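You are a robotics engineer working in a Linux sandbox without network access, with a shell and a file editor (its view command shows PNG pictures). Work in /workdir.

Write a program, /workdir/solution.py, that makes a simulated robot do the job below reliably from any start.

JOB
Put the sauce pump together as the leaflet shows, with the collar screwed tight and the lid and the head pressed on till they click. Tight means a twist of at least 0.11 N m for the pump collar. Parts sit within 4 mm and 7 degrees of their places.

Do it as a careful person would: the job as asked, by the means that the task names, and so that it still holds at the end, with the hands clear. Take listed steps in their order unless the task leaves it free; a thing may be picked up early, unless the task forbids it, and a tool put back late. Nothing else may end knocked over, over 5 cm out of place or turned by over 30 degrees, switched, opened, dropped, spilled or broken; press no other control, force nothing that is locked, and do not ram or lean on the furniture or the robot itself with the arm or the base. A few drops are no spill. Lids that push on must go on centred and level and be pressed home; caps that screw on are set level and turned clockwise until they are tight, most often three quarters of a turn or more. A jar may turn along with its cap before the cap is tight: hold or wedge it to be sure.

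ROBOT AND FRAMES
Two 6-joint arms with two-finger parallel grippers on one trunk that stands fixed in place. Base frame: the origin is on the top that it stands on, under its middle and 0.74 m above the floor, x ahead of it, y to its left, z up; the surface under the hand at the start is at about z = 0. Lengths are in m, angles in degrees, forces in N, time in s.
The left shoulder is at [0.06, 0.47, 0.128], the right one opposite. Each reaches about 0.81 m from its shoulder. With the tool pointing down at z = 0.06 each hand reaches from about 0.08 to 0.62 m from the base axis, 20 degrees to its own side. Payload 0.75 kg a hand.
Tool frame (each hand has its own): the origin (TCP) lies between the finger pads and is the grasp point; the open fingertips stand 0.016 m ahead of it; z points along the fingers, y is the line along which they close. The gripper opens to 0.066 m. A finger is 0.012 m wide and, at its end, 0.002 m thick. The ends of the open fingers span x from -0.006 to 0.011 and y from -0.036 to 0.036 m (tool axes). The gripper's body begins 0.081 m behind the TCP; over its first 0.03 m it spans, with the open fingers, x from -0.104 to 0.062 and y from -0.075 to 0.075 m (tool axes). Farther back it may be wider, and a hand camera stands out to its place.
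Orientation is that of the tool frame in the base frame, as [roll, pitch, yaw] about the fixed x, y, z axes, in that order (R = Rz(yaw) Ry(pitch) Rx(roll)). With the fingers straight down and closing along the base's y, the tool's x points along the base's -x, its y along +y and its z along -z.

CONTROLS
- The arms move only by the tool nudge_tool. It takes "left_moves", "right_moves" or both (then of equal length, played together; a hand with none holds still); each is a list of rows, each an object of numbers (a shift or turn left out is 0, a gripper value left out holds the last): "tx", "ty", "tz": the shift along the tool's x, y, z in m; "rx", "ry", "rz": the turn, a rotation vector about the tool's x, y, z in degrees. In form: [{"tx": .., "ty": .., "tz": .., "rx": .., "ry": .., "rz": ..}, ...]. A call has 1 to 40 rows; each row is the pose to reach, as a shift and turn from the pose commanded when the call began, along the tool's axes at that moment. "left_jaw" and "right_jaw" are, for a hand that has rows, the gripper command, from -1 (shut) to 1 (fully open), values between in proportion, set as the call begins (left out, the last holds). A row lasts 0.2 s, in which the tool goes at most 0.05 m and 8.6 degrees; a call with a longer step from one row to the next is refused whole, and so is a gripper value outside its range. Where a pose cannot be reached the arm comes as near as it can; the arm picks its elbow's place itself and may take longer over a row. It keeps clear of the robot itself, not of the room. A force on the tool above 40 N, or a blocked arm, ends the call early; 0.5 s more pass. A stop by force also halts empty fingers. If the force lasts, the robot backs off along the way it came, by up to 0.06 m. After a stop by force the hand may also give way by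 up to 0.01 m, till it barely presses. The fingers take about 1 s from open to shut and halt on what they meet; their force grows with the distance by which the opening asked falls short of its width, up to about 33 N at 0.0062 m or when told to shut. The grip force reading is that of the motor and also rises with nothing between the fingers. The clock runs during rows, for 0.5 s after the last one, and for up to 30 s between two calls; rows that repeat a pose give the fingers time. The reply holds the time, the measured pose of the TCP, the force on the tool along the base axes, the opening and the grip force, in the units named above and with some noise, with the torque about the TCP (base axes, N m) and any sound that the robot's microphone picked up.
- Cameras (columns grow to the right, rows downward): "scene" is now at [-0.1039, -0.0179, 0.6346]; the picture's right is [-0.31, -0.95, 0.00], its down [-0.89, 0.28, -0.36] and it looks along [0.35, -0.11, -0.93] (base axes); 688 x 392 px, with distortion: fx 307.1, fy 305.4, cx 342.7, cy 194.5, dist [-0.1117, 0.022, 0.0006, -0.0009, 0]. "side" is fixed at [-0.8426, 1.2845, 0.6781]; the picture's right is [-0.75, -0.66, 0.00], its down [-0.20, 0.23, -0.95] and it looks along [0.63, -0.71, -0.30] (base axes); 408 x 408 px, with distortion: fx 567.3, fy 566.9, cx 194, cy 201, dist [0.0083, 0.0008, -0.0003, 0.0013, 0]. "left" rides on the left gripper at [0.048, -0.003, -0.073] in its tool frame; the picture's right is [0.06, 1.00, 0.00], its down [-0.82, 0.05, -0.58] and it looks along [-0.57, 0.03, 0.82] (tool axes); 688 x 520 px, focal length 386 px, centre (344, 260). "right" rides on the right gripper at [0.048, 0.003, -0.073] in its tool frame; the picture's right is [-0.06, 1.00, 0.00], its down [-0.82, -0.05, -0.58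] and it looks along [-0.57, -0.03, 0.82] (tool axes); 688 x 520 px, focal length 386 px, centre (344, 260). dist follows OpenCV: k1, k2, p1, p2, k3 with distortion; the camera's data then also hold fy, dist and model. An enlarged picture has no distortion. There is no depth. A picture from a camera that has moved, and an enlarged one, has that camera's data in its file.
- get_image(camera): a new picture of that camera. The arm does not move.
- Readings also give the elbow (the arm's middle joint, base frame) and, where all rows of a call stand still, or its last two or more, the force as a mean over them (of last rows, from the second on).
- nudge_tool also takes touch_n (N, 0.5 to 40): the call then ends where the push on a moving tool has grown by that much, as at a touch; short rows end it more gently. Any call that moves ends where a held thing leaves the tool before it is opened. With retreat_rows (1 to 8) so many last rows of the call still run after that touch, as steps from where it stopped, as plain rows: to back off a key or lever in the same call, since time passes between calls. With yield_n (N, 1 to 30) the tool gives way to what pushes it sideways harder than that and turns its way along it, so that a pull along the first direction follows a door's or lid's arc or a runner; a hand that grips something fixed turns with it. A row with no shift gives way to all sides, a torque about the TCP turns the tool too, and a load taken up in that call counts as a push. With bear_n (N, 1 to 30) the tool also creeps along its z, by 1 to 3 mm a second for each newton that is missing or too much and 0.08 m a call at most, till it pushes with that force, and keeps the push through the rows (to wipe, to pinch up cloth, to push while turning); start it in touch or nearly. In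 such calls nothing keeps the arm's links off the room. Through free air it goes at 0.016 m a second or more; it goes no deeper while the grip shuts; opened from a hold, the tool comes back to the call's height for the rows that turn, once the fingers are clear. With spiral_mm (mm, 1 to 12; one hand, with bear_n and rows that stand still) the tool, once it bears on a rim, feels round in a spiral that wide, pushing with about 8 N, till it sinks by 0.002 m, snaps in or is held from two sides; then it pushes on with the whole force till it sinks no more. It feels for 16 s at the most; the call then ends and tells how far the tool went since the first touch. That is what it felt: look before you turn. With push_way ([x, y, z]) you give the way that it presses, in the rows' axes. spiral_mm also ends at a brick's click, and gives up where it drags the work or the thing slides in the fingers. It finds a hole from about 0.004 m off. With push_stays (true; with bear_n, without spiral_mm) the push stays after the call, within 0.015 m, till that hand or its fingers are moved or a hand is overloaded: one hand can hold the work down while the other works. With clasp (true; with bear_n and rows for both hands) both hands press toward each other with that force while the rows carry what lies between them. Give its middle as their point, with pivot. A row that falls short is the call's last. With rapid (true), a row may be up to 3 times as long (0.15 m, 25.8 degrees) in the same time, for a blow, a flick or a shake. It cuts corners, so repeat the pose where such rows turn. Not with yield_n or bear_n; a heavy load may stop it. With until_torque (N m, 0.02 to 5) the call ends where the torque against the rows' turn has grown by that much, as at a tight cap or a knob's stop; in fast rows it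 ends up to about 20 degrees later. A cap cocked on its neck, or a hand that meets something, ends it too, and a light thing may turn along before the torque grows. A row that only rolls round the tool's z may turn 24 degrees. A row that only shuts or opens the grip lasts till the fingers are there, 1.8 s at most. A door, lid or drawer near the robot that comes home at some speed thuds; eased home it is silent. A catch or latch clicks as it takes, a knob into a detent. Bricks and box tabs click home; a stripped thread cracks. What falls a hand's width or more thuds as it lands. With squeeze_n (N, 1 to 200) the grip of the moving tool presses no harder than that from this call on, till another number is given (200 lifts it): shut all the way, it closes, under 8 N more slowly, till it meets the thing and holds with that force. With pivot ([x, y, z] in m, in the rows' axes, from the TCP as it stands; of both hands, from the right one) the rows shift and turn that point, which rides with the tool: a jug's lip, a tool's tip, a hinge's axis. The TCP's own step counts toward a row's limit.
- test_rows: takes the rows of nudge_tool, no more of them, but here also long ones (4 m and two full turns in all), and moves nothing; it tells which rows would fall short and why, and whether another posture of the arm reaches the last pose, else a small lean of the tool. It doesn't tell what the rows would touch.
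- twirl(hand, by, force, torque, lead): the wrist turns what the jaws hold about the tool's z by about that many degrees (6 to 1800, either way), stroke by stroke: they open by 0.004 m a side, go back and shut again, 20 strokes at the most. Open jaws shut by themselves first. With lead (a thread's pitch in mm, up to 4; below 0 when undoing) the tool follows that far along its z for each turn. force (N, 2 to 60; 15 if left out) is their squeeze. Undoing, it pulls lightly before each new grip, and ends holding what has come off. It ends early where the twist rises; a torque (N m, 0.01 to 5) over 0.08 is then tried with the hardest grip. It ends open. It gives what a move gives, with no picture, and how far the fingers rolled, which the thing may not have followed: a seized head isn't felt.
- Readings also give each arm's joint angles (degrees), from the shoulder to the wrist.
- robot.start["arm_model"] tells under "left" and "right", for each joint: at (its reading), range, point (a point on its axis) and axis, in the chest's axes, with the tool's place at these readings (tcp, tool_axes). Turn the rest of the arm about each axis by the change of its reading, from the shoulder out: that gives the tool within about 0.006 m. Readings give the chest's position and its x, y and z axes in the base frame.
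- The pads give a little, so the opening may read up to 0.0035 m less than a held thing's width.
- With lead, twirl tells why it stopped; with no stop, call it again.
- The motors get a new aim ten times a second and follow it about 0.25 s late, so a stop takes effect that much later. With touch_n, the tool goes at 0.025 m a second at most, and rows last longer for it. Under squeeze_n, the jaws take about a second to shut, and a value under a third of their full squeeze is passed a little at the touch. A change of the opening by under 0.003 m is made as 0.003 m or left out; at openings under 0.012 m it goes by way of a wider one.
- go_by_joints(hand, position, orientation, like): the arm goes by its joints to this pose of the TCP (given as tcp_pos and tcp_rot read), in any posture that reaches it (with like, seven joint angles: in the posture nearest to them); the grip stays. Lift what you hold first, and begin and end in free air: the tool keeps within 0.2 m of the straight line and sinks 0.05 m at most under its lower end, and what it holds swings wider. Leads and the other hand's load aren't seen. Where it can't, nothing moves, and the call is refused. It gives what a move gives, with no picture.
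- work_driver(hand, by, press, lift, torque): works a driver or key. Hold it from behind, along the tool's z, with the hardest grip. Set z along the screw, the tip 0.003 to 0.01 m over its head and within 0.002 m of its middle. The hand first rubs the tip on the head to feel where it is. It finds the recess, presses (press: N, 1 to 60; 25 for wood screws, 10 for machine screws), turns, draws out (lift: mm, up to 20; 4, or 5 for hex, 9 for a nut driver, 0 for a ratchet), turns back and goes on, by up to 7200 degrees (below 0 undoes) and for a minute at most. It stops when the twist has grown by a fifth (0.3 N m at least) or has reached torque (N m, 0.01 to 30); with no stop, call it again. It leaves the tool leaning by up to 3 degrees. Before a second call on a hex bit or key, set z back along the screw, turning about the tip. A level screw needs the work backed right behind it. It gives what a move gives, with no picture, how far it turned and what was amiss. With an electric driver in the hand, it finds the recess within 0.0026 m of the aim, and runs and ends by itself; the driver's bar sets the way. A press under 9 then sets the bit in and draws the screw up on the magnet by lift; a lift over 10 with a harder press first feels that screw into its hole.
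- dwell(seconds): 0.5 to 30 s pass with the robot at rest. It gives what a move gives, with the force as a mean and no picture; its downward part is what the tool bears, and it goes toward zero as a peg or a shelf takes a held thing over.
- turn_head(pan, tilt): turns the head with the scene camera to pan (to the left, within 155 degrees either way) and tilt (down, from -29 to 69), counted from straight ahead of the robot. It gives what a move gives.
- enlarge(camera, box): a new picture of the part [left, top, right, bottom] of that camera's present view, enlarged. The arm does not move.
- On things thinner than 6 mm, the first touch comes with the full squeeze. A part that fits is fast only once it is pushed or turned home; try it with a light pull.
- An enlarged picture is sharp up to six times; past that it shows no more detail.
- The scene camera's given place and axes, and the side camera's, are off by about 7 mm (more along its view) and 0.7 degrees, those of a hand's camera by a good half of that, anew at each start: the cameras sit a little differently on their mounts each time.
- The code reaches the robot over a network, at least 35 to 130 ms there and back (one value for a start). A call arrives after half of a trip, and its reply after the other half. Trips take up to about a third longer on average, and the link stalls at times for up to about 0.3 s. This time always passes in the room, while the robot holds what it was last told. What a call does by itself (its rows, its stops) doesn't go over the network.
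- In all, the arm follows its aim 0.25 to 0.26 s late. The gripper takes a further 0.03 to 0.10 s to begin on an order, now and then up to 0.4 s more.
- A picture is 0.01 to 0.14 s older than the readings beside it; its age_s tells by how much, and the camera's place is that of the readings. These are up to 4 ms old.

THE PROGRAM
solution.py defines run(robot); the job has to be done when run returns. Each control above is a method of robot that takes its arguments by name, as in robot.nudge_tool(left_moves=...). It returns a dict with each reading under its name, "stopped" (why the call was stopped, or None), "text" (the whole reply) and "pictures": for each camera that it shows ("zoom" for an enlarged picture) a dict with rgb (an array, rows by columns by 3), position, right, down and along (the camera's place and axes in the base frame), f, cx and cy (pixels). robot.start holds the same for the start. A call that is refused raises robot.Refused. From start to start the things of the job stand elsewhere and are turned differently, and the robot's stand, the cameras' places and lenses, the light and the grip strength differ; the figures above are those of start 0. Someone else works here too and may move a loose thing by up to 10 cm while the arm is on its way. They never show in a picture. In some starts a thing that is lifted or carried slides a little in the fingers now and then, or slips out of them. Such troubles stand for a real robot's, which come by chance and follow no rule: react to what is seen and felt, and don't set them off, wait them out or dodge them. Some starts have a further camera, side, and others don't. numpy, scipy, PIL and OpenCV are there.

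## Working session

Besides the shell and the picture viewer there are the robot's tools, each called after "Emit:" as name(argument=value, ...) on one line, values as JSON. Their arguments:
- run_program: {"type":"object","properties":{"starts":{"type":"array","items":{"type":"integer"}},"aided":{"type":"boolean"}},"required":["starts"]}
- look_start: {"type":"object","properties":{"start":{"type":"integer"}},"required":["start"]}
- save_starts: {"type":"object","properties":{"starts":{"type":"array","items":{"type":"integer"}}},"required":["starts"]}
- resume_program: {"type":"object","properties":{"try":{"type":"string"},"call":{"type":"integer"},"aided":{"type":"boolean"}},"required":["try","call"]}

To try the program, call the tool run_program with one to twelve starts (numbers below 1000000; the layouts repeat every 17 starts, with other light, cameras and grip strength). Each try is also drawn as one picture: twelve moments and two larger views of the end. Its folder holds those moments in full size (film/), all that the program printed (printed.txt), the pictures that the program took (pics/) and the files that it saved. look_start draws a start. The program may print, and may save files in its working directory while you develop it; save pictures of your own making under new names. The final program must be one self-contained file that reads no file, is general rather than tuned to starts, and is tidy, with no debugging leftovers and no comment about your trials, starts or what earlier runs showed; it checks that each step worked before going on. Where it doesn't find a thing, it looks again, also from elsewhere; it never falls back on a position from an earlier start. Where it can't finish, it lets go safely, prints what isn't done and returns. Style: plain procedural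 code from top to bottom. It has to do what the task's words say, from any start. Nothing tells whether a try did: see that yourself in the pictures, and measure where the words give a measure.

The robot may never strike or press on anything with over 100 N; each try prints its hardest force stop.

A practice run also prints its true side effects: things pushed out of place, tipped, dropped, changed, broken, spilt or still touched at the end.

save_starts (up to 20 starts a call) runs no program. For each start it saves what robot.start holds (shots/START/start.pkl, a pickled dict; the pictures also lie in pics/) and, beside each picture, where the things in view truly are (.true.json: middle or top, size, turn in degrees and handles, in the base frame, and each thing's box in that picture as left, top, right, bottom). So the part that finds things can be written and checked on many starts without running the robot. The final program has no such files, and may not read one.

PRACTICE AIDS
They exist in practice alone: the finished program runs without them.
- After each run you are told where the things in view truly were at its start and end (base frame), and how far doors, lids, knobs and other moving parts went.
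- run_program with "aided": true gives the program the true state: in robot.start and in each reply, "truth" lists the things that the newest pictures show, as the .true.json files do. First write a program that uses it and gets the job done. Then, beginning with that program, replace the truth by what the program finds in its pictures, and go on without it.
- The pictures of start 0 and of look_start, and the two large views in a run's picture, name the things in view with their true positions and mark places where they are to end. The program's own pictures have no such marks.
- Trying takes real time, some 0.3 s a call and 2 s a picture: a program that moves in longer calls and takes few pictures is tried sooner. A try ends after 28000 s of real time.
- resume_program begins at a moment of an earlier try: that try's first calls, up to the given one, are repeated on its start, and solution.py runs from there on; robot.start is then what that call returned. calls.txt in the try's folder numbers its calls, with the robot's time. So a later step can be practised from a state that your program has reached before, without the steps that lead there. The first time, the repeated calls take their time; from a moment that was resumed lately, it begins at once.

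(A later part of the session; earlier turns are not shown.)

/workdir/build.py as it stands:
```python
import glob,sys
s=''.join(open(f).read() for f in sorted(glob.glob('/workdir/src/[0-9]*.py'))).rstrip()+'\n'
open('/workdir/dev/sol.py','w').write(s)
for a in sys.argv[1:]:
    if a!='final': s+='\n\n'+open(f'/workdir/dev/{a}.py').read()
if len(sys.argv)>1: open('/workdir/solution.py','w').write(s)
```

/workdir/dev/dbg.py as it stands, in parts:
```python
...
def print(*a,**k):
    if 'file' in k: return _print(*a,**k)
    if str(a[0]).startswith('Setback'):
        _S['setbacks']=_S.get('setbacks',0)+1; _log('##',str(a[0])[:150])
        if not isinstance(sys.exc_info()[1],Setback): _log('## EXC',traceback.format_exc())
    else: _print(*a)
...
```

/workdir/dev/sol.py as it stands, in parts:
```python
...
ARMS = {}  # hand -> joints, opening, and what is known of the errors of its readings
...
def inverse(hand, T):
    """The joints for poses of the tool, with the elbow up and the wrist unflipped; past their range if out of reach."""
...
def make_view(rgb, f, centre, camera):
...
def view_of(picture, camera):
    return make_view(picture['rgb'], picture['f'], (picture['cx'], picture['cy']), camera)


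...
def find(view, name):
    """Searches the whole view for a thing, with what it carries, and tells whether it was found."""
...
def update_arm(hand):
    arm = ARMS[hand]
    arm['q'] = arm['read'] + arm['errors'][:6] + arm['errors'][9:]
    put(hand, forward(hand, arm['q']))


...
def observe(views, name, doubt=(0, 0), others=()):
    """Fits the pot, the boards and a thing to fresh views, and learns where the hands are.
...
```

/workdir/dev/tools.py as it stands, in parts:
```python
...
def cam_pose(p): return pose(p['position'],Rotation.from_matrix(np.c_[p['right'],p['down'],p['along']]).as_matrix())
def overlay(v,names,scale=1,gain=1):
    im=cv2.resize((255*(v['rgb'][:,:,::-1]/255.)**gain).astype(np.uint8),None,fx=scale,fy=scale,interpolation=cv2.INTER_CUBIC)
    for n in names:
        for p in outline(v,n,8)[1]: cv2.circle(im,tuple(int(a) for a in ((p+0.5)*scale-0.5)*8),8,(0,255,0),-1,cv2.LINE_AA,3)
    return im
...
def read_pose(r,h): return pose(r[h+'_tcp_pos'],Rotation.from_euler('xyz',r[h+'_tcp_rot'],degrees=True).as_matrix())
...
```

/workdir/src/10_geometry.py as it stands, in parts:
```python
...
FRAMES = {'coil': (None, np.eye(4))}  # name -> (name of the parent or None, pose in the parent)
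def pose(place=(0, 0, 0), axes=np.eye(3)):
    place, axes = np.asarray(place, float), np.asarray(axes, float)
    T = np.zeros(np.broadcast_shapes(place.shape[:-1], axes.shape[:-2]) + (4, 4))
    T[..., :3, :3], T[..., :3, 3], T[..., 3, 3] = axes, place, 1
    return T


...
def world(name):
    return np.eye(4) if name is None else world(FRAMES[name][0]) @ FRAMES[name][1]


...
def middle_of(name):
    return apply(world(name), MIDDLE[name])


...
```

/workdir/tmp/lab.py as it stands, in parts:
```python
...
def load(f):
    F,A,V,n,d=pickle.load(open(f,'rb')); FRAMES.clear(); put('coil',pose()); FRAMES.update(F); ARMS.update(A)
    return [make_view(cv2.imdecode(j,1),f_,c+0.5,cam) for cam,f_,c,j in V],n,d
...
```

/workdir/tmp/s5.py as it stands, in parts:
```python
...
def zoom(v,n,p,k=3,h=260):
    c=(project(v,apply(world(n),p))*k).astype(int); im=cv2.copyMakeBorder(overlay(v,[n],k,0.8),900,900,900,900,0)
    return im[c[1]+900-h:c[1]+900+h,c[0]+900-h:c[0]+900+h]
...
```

View /workdir/tmp/bore.jpg

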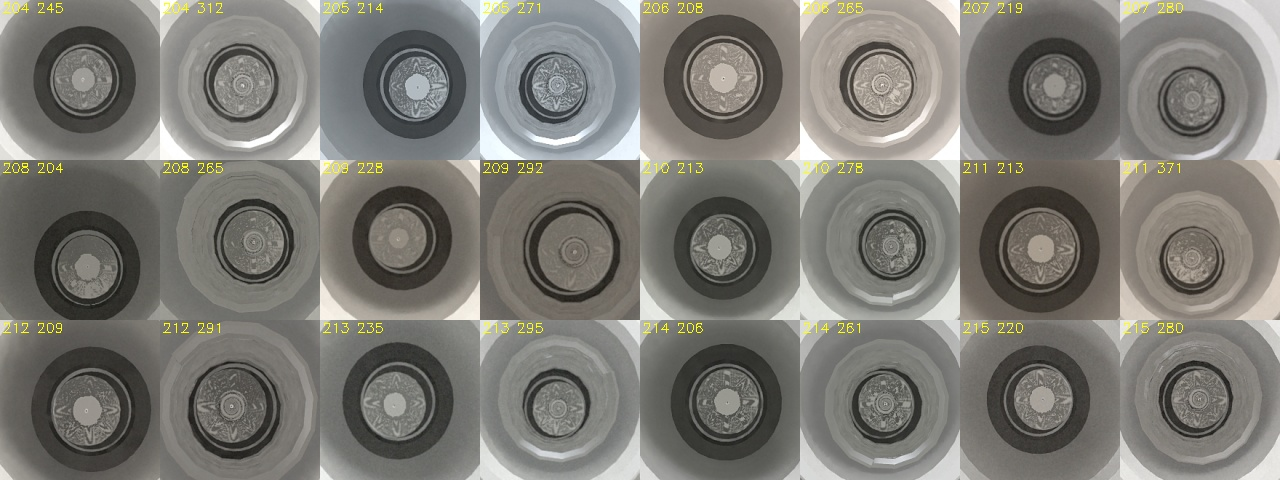

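View /workdir/tmp/cat.jpg

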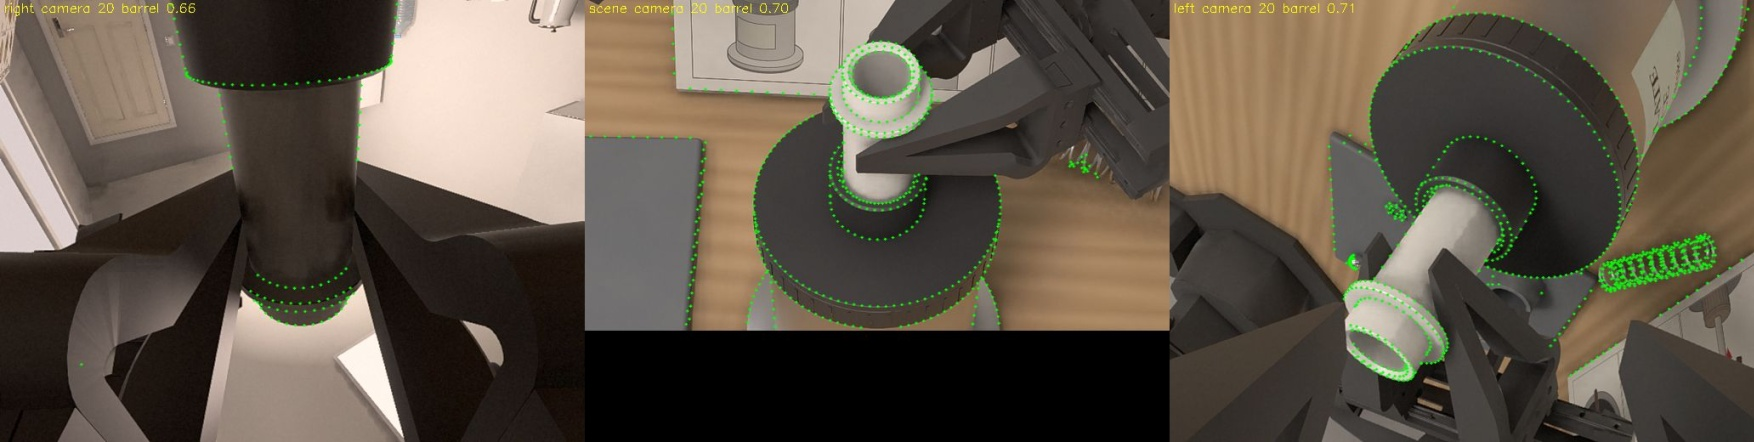

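```bash
cd /workdir; python3 - <<'E'
import cv2,numpy as np,glob,json
d='/workdir/runs/029_start211/pics/'
t=[]
for j in sorted(glob.glob(d+'*zoom.json')):
    n=int(j.split('/')[-1][:3]); c=json.load(open(j))
    if 213<n<345 and c['position'][2]<0.5:
        print(n,c['position'],c['along'])
        im=cv2.imread(j[:-4]+'png'); im=cv2.resize(im,(516,390),interpolation=cv2.INTER_AREA); im=(255*(im/255.)**0.7).astype(np.uint8); cv2.putText(im,str(n),(4,14),0,0.5,(0,255,255)); t.append(im)
t=t[:12]
while len(t)%3: t.append(0*t[0])
cv2.imwrite('/workdir/tmp/cat.jpg',np.vstack([np.hstack(t[i:i+3]) for i in range(0,len(t),3)]))
E
```

```text
226 [0.018, -0.1189, 0.1674] [-0.3676, -0.064, -0.9278]
240 [0.06, -0.1448, 0.1764] [-0.2397, -0.0086, -0.9708]
254 [0.022, -0.1181, 0.1683] [-0.3427, -0.0524, -0.938]
270 [0.0594, -0.1473, 0.177] [-0.2331, 0.0088, -0.9724]
274 [0.0092, -0.1317, 0.1483] [-0.1426, 0.0022, -0.9898]
288 [0.0242, -0.1122, 0.1678] [-0.3463, -0.0747, -0.9352]
305 [-0.0984, -0.1367, 0.1479] [0.4654, -0.0155, -0.885]
308 [-0.0336, -0.1364, 0.1818] [0.2014, -0.0066, -0.9795]
322 [0.1482, -0.2187, 0.2706] [-0.591, 0.5031, -0.6306]
324 [-0.0171, -0.1437, 0.132] [-0.5604, 0.2517, -0.789]
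331 [-0.0099, -0.1425, 0.0907] [-0.5574, 0.2442, -0.7935]
336 [-0.0085, -0.1442, 0.1424] [-0.5527, 0.2377, -0.7988]
341 [0.0773, -0.0737, 0.204] [0.7473, 0.3887, 0.5389]
343 [0.1851, 0.1696, 0.2982] [0.0079, -0.9425, -0.3341]
```

View /workdir/tmp/cat.jpg

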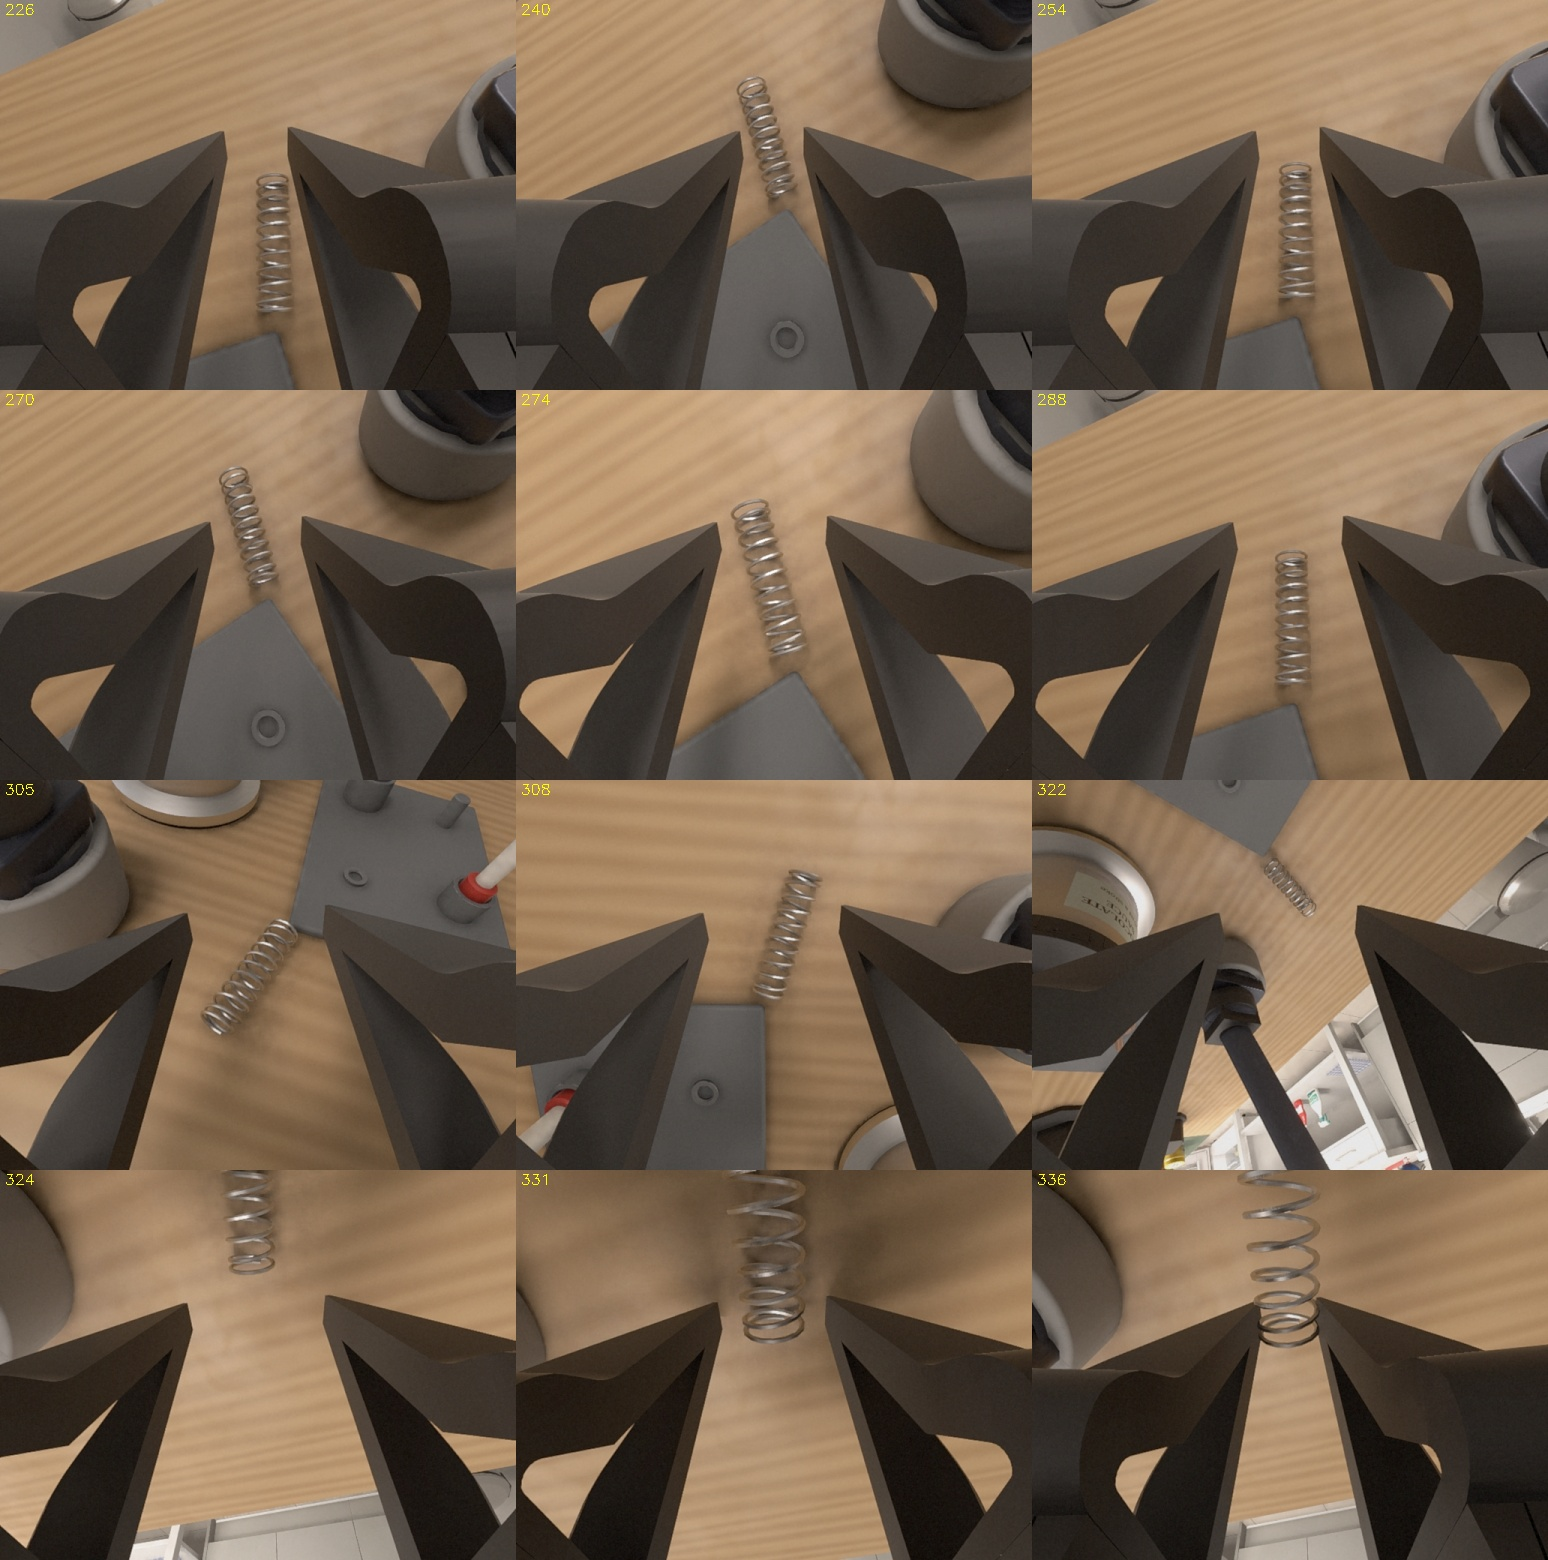

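```bash
cd /workdir; cp solution.py keep/final_029.py; python3 build.py dbg; cat tmp/lab.py
```

```text
import sys; sys.path.insert(0,'/workdir/dev')
from tools import *
import pickle,glob,re
def load(f):
    F,A,V,n,d=pickle.load(open(f,'rb')); FRAMES.clear(); put('coil',pose()); FRAMES.update(F); ARMS.update(A)
    return [make_view(cv2.imdecode(j,1),f_,c+0.5,cam) for cam,f_,c,j in V],n,d
if __name__=='__main__':
  ims=[]
  for run,yaw in (('016_start1',126),('016_start5',33),('016_start13',-94)):
    row=[]
    for o in (1,2):
        V,n,d=load(f'/workdir/runs/{run}/o{o:03d}.pkl'); observe(V,n,d); v=V[0]
        az,z=np.meshgrid((np.arange(360)-180+yaw-90)*DEG,np.arange(118,16,-1.0)*MM)
        P=np.stack([0.048*np.cos(az),0.048*np.sin(az),z],-1).reshape(-1,3)+world('pot')[:3,3]
        px=project(v,P).reshape(*az.shape,2).astype(np.float32); im=cv2.remap(v['rgb'],px,None,cv2.INTER_LINEAR)
        eye=world(v['camera'])[:3,3]; face=(np.stack([np.cos(az),np.sin(az),0*az],-1).reshape(-1,3)*unit(eye-P)).sum(1).reshape(az.shape)>0.1
        im[~face]=0; im[:8,180]=(0,255,0); row.append(cv2.resize(im[:,:,::-1],None,fx=2,fy=2))
    ims.append(np.hstack(row))
  cv2.imwrite('/workdir/tmp/a.png',np.vstack(ims))
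```

Emit:
run_program(starts=[211,228,204,207], aided=true)

```text
start 211: the program ran to its end; ended at 809 s after 526 calls; force stops 0; side effects: none; picture: runs/030_start211/film.png
truly, at the start (base frame, m): sauce pot middle [0.157, -0.035, 0.059], turned -39.0 degrees; pump barrel middle [0.246, -0.385, 0.016], turned 2.0 degrees; pump spring middle [-0.014, -0.137, 0.01], turned -107.0 degrees; pump plunger middle [0.09, -0.27, 0.058], turned -90.0 degrees; pot lid middle [0.197, 0.249, 0.028], turned 92.0 degrees; pump collar middle [0.037, 0.249, 0.023], turned -170.0 degrees; pump head middle [0.083, 0.12, 0.024], turned -164.0 degrees; label feeder middle [0.126, 0.64, 0.038], turned -90.0 degrees; sauce pump works board middle [0.14, -0.23, 0.017], turned -90.0 degrees; sauce pump leaflet middle [0.401, -0.036, 0.133], turned -90.0 degrees
truly, at the end (base frame, m): sauce pot middle [0.157, -0.036, 0.059], turned -39.0 degrees; pump barrel middle [0.157, -0.036, 0.094], turned 164.0 degrees; pump spring middle [0.157, -0.037, 0.089], turned 4.0 degrees; pump plunger middle [0.157, -0.036, 0.176], turned 29.0 degrees; pot lid middle [0.157, -0.036, 0.124], turned 74.0 degrees; pump collar middle [0.157, -0.036, 0.148], turned -120.0 degrees; pump head middle [0.142, -0.055, 0.228], turned -39.0 degrees; sauce pump works board middle [0.14, -0.23, 0.017], turned -90.0 degrees; sauce pump cap board middle [0.155, 0.17, 0.009], turned -90.0 degrees; label feeder middle [0.126, 0.64, 0.038], turned -90.0 degrees; sauce pump leaflet middle [0.401, -0.036, 0.133], turned -90.0 degrees
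The sauce pump is put together.
real 1518 s, setbacks 0

start 228: the program ran to its end; ended at 802 s after 517 calls; force stops 0; side effects: none; picture: runs/030_start228/film.png
truly, at the start (base frame, m): sauce pot middle [0.157, -0.035, 0.059], turned -39.0 degrees; pump barrel middle [0.246, -0.385, 0.016], turned 2.0 degrees; valve ball middle [0.157, -0.22, 0.015], turned -104.0 degrees; pump spring middle [-0.014, -0.137, 0.01], turned -107.0 degrees; pump plunger middle [0.09, -0.27, 0.058], turned -90.0 degrees; pot lid middle [0.197, 0.249, 0.028], turned 92.0 degrees; pump collar middle [0.037, 0.249, 0.023], turned -170.0 degrees; pump head middle [0.083, 0.119, 0.024], turned -164.0 degrees; label feeder middle [0.126, 0.64, 0.038], turned -90.0 degrees; sauce pump works board middle [0.14, -0.23, 0.017], turned -90.0 degrees; sauce pump leaflet middle [0.401, -0.036, 0.133], turned -90.0 degrees
truly, at the end (base frame, m): sauce pot middle [0.157, -0.036, 0.059], turned -39.0 degrees; pump barrel middle [0.158, -0.036, 0.094], turned 71.0 degrees; pump spring middle [0.157, -0.036, 0.089], turned 11.0 degrees; pump plunger middle [0.157, -0.036, 0.176], turned 136.0 degrees; pot lid middle [0.157, -0.036, 0.124], turned -12.0 degrees; pump collar middle [0.157, -0.036, 0.148], turned -115.0 degrees; pump head middle [0.142, -0.055, 0.228], turned -39.0 degrees; sauce pump works board middle [0.139, -0.231, 0.017], turned -90.0 degrees; sauce pump cap board middle [0.155, 0.17, 0.009], turned -90.0 degrees; label feeder middle [0.126, 0.64, 0.038], turned -90.0 degrees; sauce pump leaflet middle [0.401, -0.036, 0.133], turned -90.0 degrees
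The sauce pump is put together.
real 1508 s, setbacks 0

start 204: the program ran to its end; ended at 888 s after 553 calls; force stops 0; side effects: none; picture: runs/030_start204/film.png
truly, at the start (base frame, m): sauce pot middle [0.213, -0.044, 0.059], turned -116.0 degrees; pump barrel middle [0.28, -0.217, 0.073], turned -38.0 degrees; pump spring middle [0.083, -0.262, 0.01], turned -89.0 degrees; pump plunger middle [0.19, -0.27, 0.058], turned -90.0 degrees; pot lid middle [0.354, 0.262, 0.025], turned 166.0 degrees; pump collar middle [0.214, 0.135, 0.026], turned -112.0 degrees; pump head middle [0.081, 0.163, 0.016], turned -26.0 degrees; sauce pump works board middle [0.24, -0.23, 0.017], turned -90.0 degrees; label feeder middle [0.226, 0.64, 0.038], turned -90.0 degrees; sauce pump leaflet middle [0.503, -0.043, 0.133], turned -89.0 degrees; sauce pump cap board middle [0.255, 0.17, 0.009], turned -90.0 degrees
truly, at the end (base frame, m): sauce pot middle [0.213, -0.044, 0.059], turned -116.0 degrees; pump barrel middle [0.213, -0.043, 0.094], turned -9.0 degrees; pump spring middle [0.212, -0.044, 0.089], turned -40.0 degrees; pump plunger middle [0.212, -0.044, 0.176], turned 46.0 degrees; pot lid middle [0.213, -0.044, 0.124], turned -14.0 degrees; pump collar middle [0.213, -0.044, 0.148], turned -96.0 degrees; pump head middle [0.188, -0.032, 0.227], turned -116.0 degrees; sauce pump works board middle [0.24, -0.231, 0.017], turned -90.0 degrees; sauce pump cap board middle [0.255, 0.17, 0.009], turned -90.0 degrees; label feeder middle [0.226, 0.64, 0.038], turned -90.0 degrees; sauce pump leaflet middle [0.503, -0.043, 0.133], turned -89.0 degrees
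The sauce pump is put together.
real 1627 s, setbacks 0

start 207: the program ran to its end; ended at 880 s after 567 calls; force stops 0; side effects: none; picture: runs/030_start207/film.png
truly, at the start (base frame, m): sauce pot middle [0.202, -0.04, 0.059], turned -59.0 degrees; pump barrel middle [0.323, -0.07, 0.016], turned 179.0 degrees; valve ball middle [0.258, -0.201, 0.015], turned 40.0 degrees; pump spring middle [0.081, -0.273, 0.01], turned -90.0 degrees; pump plunger middle [0.19, -0.27, 0.058], turned -90.0 degrees; pot lid middle [0.321, 0.186, 0.028], turned -84.0 degrees; pump collar middle [0.22, 0.189, 0.026], turned -95.0 degrees; pump head middle [0.146, 0.326, 0.016], turned 78.0 degrees; sauce pump leaflet middle [0.501, 0.032, 0.133], turned -93.0 degrees; sauce pump cap board middle [0.255, 0.17, 0.009], turned -90.0 degrees; sauce pump works board middle [0.24, -0.23, 0.017], turned -90.0 degrees
truly, at the end (base frame, m): sauce pot middle [0.202, -0.04, 0.059], turned -59.0 degrees; pump barrel middle [0.202, -0.039, 0.094], turned -117.0 degrees; valve ball middle [0.202, -0.038, 0.041], turned 66.0 degrees; pump spring middle [0.202, -0.04, 0.089], turned -161.0 degrees; pump plunger middle [0.202, -0.039, 0.176], turned 57.0 degrees; pot lid middle [0.202, -0.04, 0.124], turned 108.0 degrees; pump collar middle [0.202, -0.04, 0.148], turned 57.0 degrees; pump head middle [0.181, -0.051, 0.228], turned -61.0 degrees; sauce pump works board middle [0.24, -0.23, 0.017], turned -90.0 degrees; sauce pump cap board middle [0.255, 0.17, 0.009], turned -90.0 degrees; label feeder middle [0.226, 0.64, 0.038], turned -90.0 degrees
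The sauce pump is put together.
real 1667 s, setbacks 1
```

```bash
cd /workdir; cp keep/final_029.py solution.py; for s in 211 228; do grep -E "find spring|obs [0-9]+ spring" runs/030_start$s/log.txt | cut -c1-220; echo; done; grep -B6 -A12 "##" runs/030_start207/log.txt | cut -c1-220; sed -n 1,30p dev/tools.py; ls runs/029_start211/pics | awk -F_ '$1>=214 && $1<=242' | grep png | tr '\n' ' '
```

```text
   6/  21 c15   find spring True 0.39 [ -21.4 -134.8   10.1] lean 90 true [-0.014, -0.137, 0.01] 90
 243/ 432 c187    obs 28 spring [51] pot [0] | spring [0.2 0.3 0.1] 0.8 | right [-1.3 -0.3 -0.4] 0.2 err [-0.4  0.2  0.2]
 253/ 446 c193     obs 29 spring [51 48] pot [0 0] | spring [-0. -0. -0.] 0.5 | right [-0.5  0.  -0.1] 0.2 err [-0.4  0.2  0.2]
 260/ 455 c197    obs 30 spring [63] pot [0] | spring [-0.1  0.5 -0.6] 0.9 | right [ 0.2  0.2 -0. ] 0.1 err [-0.9  0.2  0.7]
 272/ 479 c202     obs 31 spring [52 49 60] pot [68 80 72] | spring [ 0.2 -1.6 -1.2] 0.7 | left [-0.5 -0.9  0.4] 0.1 | right [ 1.3 -1.  -1.4] 0.3 | pot [ 0.1 -0.2  0. ] 0.0 err [-0.3 -0.2  1.2]
 276/ 491 c206     obs 32 spring [52 52 60] pot [65 79 71] | spring [0.4 0.2 0.5] 0.2 | left [ 0.1  0.3 -0.2] 0.0 | right [ 0.3  0.1 -0. ] 0.2 | pot [ 0.1 -0.1  0. ] 0.0 err [-0.4  0.7  1.6]
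 283/ 507 c212     obs 33 spring [53 54 59] pot [62 78 70] | spring [ 0.1 -0.  -0.2] 0.1 | left [0.1 0.1 0.2] 0.0 | right [ 0.  -0.1 -0. ] 0.1 | pot [0. 0. 0.] 0.0 err [-0.   0.2  1.6]
 287/ 519 c216    obs 34 spring [57 53 59] pot [60 76 69] | spring [ 0.1 -0.  -0.2] 0.1 | left [0.1 0.  0.1] 0.0 | right [-0.1 -0.2 -0. ] 0.2 | pot [0.1 0.1 0. ] 0.0 err [-0.1  0.7  1.5]
 292/ 532 c220    obs 35 spring [54 56 56] pot [61 76 70] | spring [-0.1  0.2 -0.1] 0.3 | left [-0.   0.2 -0.1] 0.0 | right [ 0.4  0.5 -0.4] 0.4 | pot [-0.1 -0.   0. ] 0.0 err [-0.3  0.1  1.3]
 297/ 545 c224    obs 36 spring [51 54 53] pot [56 75 69] | spring [-0.1 -0.3 -0.6] 0.1 | left [-0.   0.1 -0.1] 0.1 | right [-0.  -0.3 -0.7] 0.0 | pot [-0.   0.1  0. ] 0.0 err [-0.7  0.   1.4]

   6/  22 c15   find spring True 0.38 [ -21.2 -132.5   10.1] lean 91 true [-0.014, -0.137, 0.01] 90
 240/ 426 c186    obs 28 spring [54] pot [0] | spring [ 0.6  0.3 -0. ] 0.3 | right [-1.7 -0.7  0.2] 0.1 err [-1.   1.6  0. ]
 249/ 439 c191     obs 29 spring [54 51] pot [0 0] | spring [-0. -0.  0.] 0.3 | right [ 0.  -0.1 -0.3] 0.2 err [-1.   1.6  0.1]
 255/ 448 c195    obs 30 spring [63] pot [0] | spring [-1.   0.5 -0. ] 0.2 | right [-0.3  0.1  0. ] 0.0 err [-1.   1.5  0.6]
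 266/ 470 c200     obs 31 spring [55 53 60] pot [70 80 74] | spring [-0.4  1.6  0.8] 1.3 | left [-0.4 -0.9  0.8] 0.3 | right [-0.4  1.2  1. ] 0.9 | pot [ 0.2 -0.2  0. ] 0.0 err [-0.3  0.2  2. ]
 272/ 483 c205     obs 32 spring [54 51 62] pot [68 78 73] | spring [0.  0.1 0.2] 0.2 | left [-0.1 -0.1  0.2] 0.1 | right [0.2 0.2 0.1] 0.1 | pot [-0.1 -0.1  0. ] 0.0 err [0.  0.6 2.4]
 281/ 502 c213     obs 33 spring [53 52 64] pot [65 77 73] | spring [-0.2 -0.1  0.2] 0.2 | left [-0.  -0.1 -0. ] 0.1 | right [0.  0.2 0.1] 0.2 | pot [-0.1 -0.1  0. ] 0.0 err [0.5 0.4 1.6]
 286/ 514 c217    obs 34 spring [54 51 61] pot [64 78 73] | spring [0.  0.  0.1] 0.1 | left [-0.1  0.1  0. ] 0.0 | right [ 0.  -0.   0.1] 0.1 | pot [ 0. -0.  0.] 0.0 err [0.2 0.5 2.3]
 290/ 525 c221    obs 35 spring [52 53 60] pot [61 73 73] | spring [-0.3  0.  -0.1] 0.3 | left [ 0.2  0.  -0. ] 0.2 | right [-0.1  0.2 -0.1] 0.2 | pot [-0.1 -0.1  0. ] 0.0 err [0.1 0.3 2.4]
 295/ 538 c225    obs 36 spring [54 57 60] pot [57 76 71] | spring [-0.1  0.3 -0.6] 0.6 | left [ 0.2  0.1 -0.3] 0.1 | right [-0.1  0.3 -0.4] 0.2 | pot [0.  0.2 0. ] 0.0 err [0.3 0.8 2.3]

 405/ 726 c293   survey
 411/ 730 c294    drive left n1 push 0 want [ 38.2 292.5  32.9] short [ 1.1  2.2 -1.5] F [3.4, -2.7, 2.8] w 54.1 q [-25. -22. 100.   0. 100.   0.]
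 415/ 735 c295    drive right n2 push 0 want [  74.8 -252.9   40. ] short [ 5.6 -0.2  4.9] F [-0.2, 0.6, -5.6] w 19.7 q [ 25. -22. 100.   0. 100.   0.]
 415/ 743 c304   fetch collar
 423/ 750 c305    drive left n1 push 0 want [ -30.5 -165.3 -225.8] short [-1.  -1.2  4.1] F [2.6, 0.2, 3.9] w 54.1 q [-39.  10. 115. -29.  70. 124.]
 423/ 752 c306    obs 47 collar [6] pot [0] | left [-0.   0.5  0.1] 0.7 err [-70.1  27.1   0.4]
 423/ 752 c306  ## Setback: the collar is not where it was
 423/ 752 c306  recover
 425/ 754 c307  install collar
 425/ 754 c307   survey
 427/ 755 c308    drive right n1 push 0 want [5.6 0.1 2.2] short [-1.1  0.7  0.6] F [-5.8, -2.0, -6.9] w 19.7 q [ 25. -22. 100.   0. 100.   0.]
 433/ 761 c309    drive left n1 push 0 want [ 31.1 164.7 229.1] short [ 2.1 -2.4 -0.1] F [-0.9, 0.0, -5.3] w 54.1 q [-25. -22. 100.   0. 100.   0.]
 433/ 769 c318    find collar True 0.73 [291.  163.5  26.5] lean 1 true [0.29, 0.163, 0.026] 0
 433/ 769 c318   make_room collar
 433/ 769 c318   fetch collar
 440/ 776 c319    drive left n1 push 0 want [   6.6 -221.6 -224.4] short [-1.7 -0.8  2.9] F [-2.3, 8.5, -0.5] w 54.1 q [ -68.   21.   99.   28.   76. -124.]
 440/ 777 c320    obs 48 collar [68] pot [0] | collar [-0.5 -0.5  1. ] 1.0 | left [0.7 0.1 1.4] 0.7 err [-0.5  0.   1.5]
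 440/ 778 c320    close_on left collar 1014
 442/ 780 c321     jaws {'left_jaw': 0.96} 0.0649 0.0197
import sys; sys.path[:0]=['/workdir/dev','/workdir/tmp']
import sol as S; from sol import *; from data import *; from mont import mont
np.set_printoptions(precision=2,suppress=True,linewidth=170)
NAME={'sauce pot':'pot','pot lid':'lid','pump barrel':'barrel','valve ball':'ball','pump spring':'spring','pump plunger':'plunger','pump collar':'collar','pump head':'head','sauce pump works board':'works board','sauce pump cap board':'cap board','sauce pump leaflet':'leaflet'}
def cam_pose(p): return pose(p['position'],Rotation.from_matrix(np.c_[p['right'],p['down'],p['along']]).as_matrix())
def overlay(v,names,scale=1,gain=1):
    im=cv2.resize((255*(v['rgb'][:,:,::-1]/255.)**gain).astype(np.uint8),None,fx=scale,fy=scale,interpolation=cv2.INTER_CUBIC)
    for n in names:
        for p in outline(v,n,8)[1]: cv2.circle(im,tuple(int(a) for a in ((p+0.5)*scale-0.5)*8),8,(0,255,0),-1,cv2.LINE_AA,3)
    return im
def stitch(T):
    f=900; W,H=1500,1200; M=np.zeros((H,W,3),np.uint8)
    for p in T:
        k=f/p['f']; A=np.array([[k,0,750-k*p['cx']+(k-1)/2],[0,k,560-k*p['cy']+(k-1)/2]])
        cv2.warpAffine(p['rgb'],A,(W,H),M,borderMode=cv2.BORDER_TRANSPARENT)
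    return make_view(M,f,(750,560),'scene camera')
def read_pose(r,h): return pose(r[h+'_tcp_pos'],Rotation.from_euler('xyz',r[h+'_tcp_rot'],degrees=True).as_matrix())
def fixed():
    put('pole',pose((0,0,0),spin(1,-11*DEG)))
    for h in SIDE: put(h+' base',pose((0.06,0.47*SIDE[h],0)))
def plot(series,W=420,H=300,lines=False,title=''):
    im=np.full((H,W,3),255,np.uint8); X=np.concatenate([s[0] for s in series]); Y=np.concatenate([s[1] for s in series])
    x0,x1,y0,y1=np.nanmin(X),np.nanmax(X)+1e-9,np.nanmin(Y),np.nanmax(Y)+1e-9
    px=lambda x,y:(int(40+(x-x0)/(x1-x0)*(W-50)),int(H-20-(y-y0)/(y1-y0)*(H-40)))
    cv2.line(im,px(x0,0),px(x1,0),(200,200,200)); cv2.line(im,px(0,y0),px(0,y1),(200,200,200))
    for (x,y),c in zip(series,[(200,0,0),(0,0,220),(0,150,0),(0,140,220),(160,0,160),(0,0,0)]*4):
        P=[px(a,b) for a,b in zip(x,y) if np.isfinite(a+b)]
        for p in P: cv2.circle(im,p,2,c,-1)
        if lines: cv2.polylines(im,[np.array(P)],False,c)
    for t,p in (('%.2f'%y1,(0,22)),('%.2f'%y0,(0,H-20)),('%.2f'%x0,(40,H-4)),('%.2f'%x1,(W-50,H-4)),(title,(W//2-40,12))): cv2.putText(im,t,p,0,0.4,(0,0,0))
215_zoom.png 216_zoom.png 217_zoom.png 218_zoom.png 219_zoom.png 220_zoom.png 221_zoom.png 222_zoom.png 223_zoom.png 226_zoom.png 229_zoom.png 230_zoom.png 231_zoom.png 232_zoom.png 233_zoom.png 234_zoom.png 235_zoom.png 236_zoom.png 237_zoom.png 240_zoom.png 
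```

```bash
cd /workdir; cat > tmp/rep211.py <<'E'
from lab import *
import json,copy
d='/workdir/runs/029_start211/pics/'
def pic(n,kind='zoom'):
    c=json.load(open(d+'%03d_%s.json'%(n,kind))); c['rgb']=cv2.imread(d+'%03d_%s.png'%(n,kind))[:,:,::-1].copy(); return c
import pickle
st=pickle.load(open('/workdir/shots/0/start.pkl','rb')) if os.path.exists('/workdir/shots/0/start.pkl') else None
M=inv(read_pose(st,'right'))@cam_pose(st['pictures']['right'])
def over(first):
    f, centre, whole = 850, np.array([850, 420]), np.zeros((1020, 1700, 3), np.uint8)
    for n in range(first,first+9):
        tile=pic(n); scale = f / tile['f']
        warp = np.c_[scale * np.eye(2), centre - scale * np.array([tile['cx'], tile['cy']]) + (scale - 1) / 2]
        cv2.warpAffine(tile['rgb'], warp, whole.shape[1::-1], whole, borderMode=cv2.BORDER_TRANSPARENT)
    return make_view(whole, f, centre, 'scene camera')
def state(n):
    V,name,dd=load('/workdir/runs/030_start211/o028.pkl'); p=pic(n); a=ARMS['right']
    T=cam_pose(p)@inv(M); a['read']=inverse('right',pose(T[:3,3]+a['errors'][6:9],T[:3,:3])); update_arm('right')
    return [view_of(p,'right camera')],dd
if __name__=='__main__':
  ims=[]
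  for n in (226,240,254,270,274,288,305,308):
    V,dd=state(n); b=overlay(V[0],['spring','works board'],0.75,0.7)
    r=observe(V,'spring',*dd); print(n,{k:v.round(2) for k,v in r.items()})
    ims+=[b,overlay(V[0],['spring','works board'],0.75,0.7)]
  cv2.imwrite('/workdir/tmp/cat.jpg',np.vstack([np.hstack(ims[i:i+4]) for i in (0,4,8)]))
  for first in (215,229):
    V,dd=state(226); v=over(first); T=world('spring'); del FRAMES['spring']
    for k in range(3):
        ok=find(v,'spring'); print(first,ok, *([middle_of('spring')*1000, world('spring')[:3,2], T[:3,2]] if ok else [])); FRAMES.pop('spring',None)
E
cd tmp; ls ../shots | head -3; sed -i 's/^import json,copy/import json,copy,os/' rep211.py; python3 rep211.py
```

```text
0
1
10
226 {'pot': array([0.]), 'works board': array([0.5]), 'cap board': array([0.]), 'spring': array([0.51])}
240 {'pot': array([0.]), 'works board': array([0.57]), 'cap board': array([0.]), 'spring': array([0.51])}
254 {'pot': array([0.]), 'works board': array([0.56]), 'cap board': array([0.]), 'spring': array([0.51])}
270 {'pot': array([0.]), 'works board': array([0.57]), 'cap board': array([0.]), 'spring': array([0.5])}
274 {'pot': array([0.]), 'works board': array([0.63]), 'cap board': array([0.]), 'spring': array([0.51])}
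288 {'pot': array([0.]), 'works board': array([0.64]), 'cap board': array([0.]), 'spring': array([0.48])}
305 {'pot': array([0.63]), 'works board': array([0.63]), 'cap board': array([0.]), 'spring': array([0.48])}
308 {'pot': array([0.]), 'works board': array([0.75]), 'cap board': array([0.]), 'spring': array([0.49])}
215 True [ -52.52 -121.48   38.56] [-0.09  0.2   0.98] [-0.96  0.28 -0.01]
215 True [ -52.56 -121.55   38.59] [-0.09  0.2   0.97] [-0.96  0.28 -0.01]
215 True [ -52.87 -121.41   38.52] [-0.1   0.21  0.97] [-0.96  0.28 -0.01]
229 True [ -21.44 -133.93   10.68] [-0.97  0.26 -0.  ] [-0.96  0.28 -0.01]
229 True [ -20.59 -132.05   10.54] [-0.98  0.19  0.01] [-0.96  0.28 -0.01]
229 True [ -19.91 -132.64   11.49] [-0.98  0.2   0.03] [-0.96  0.28 -0.01]
```

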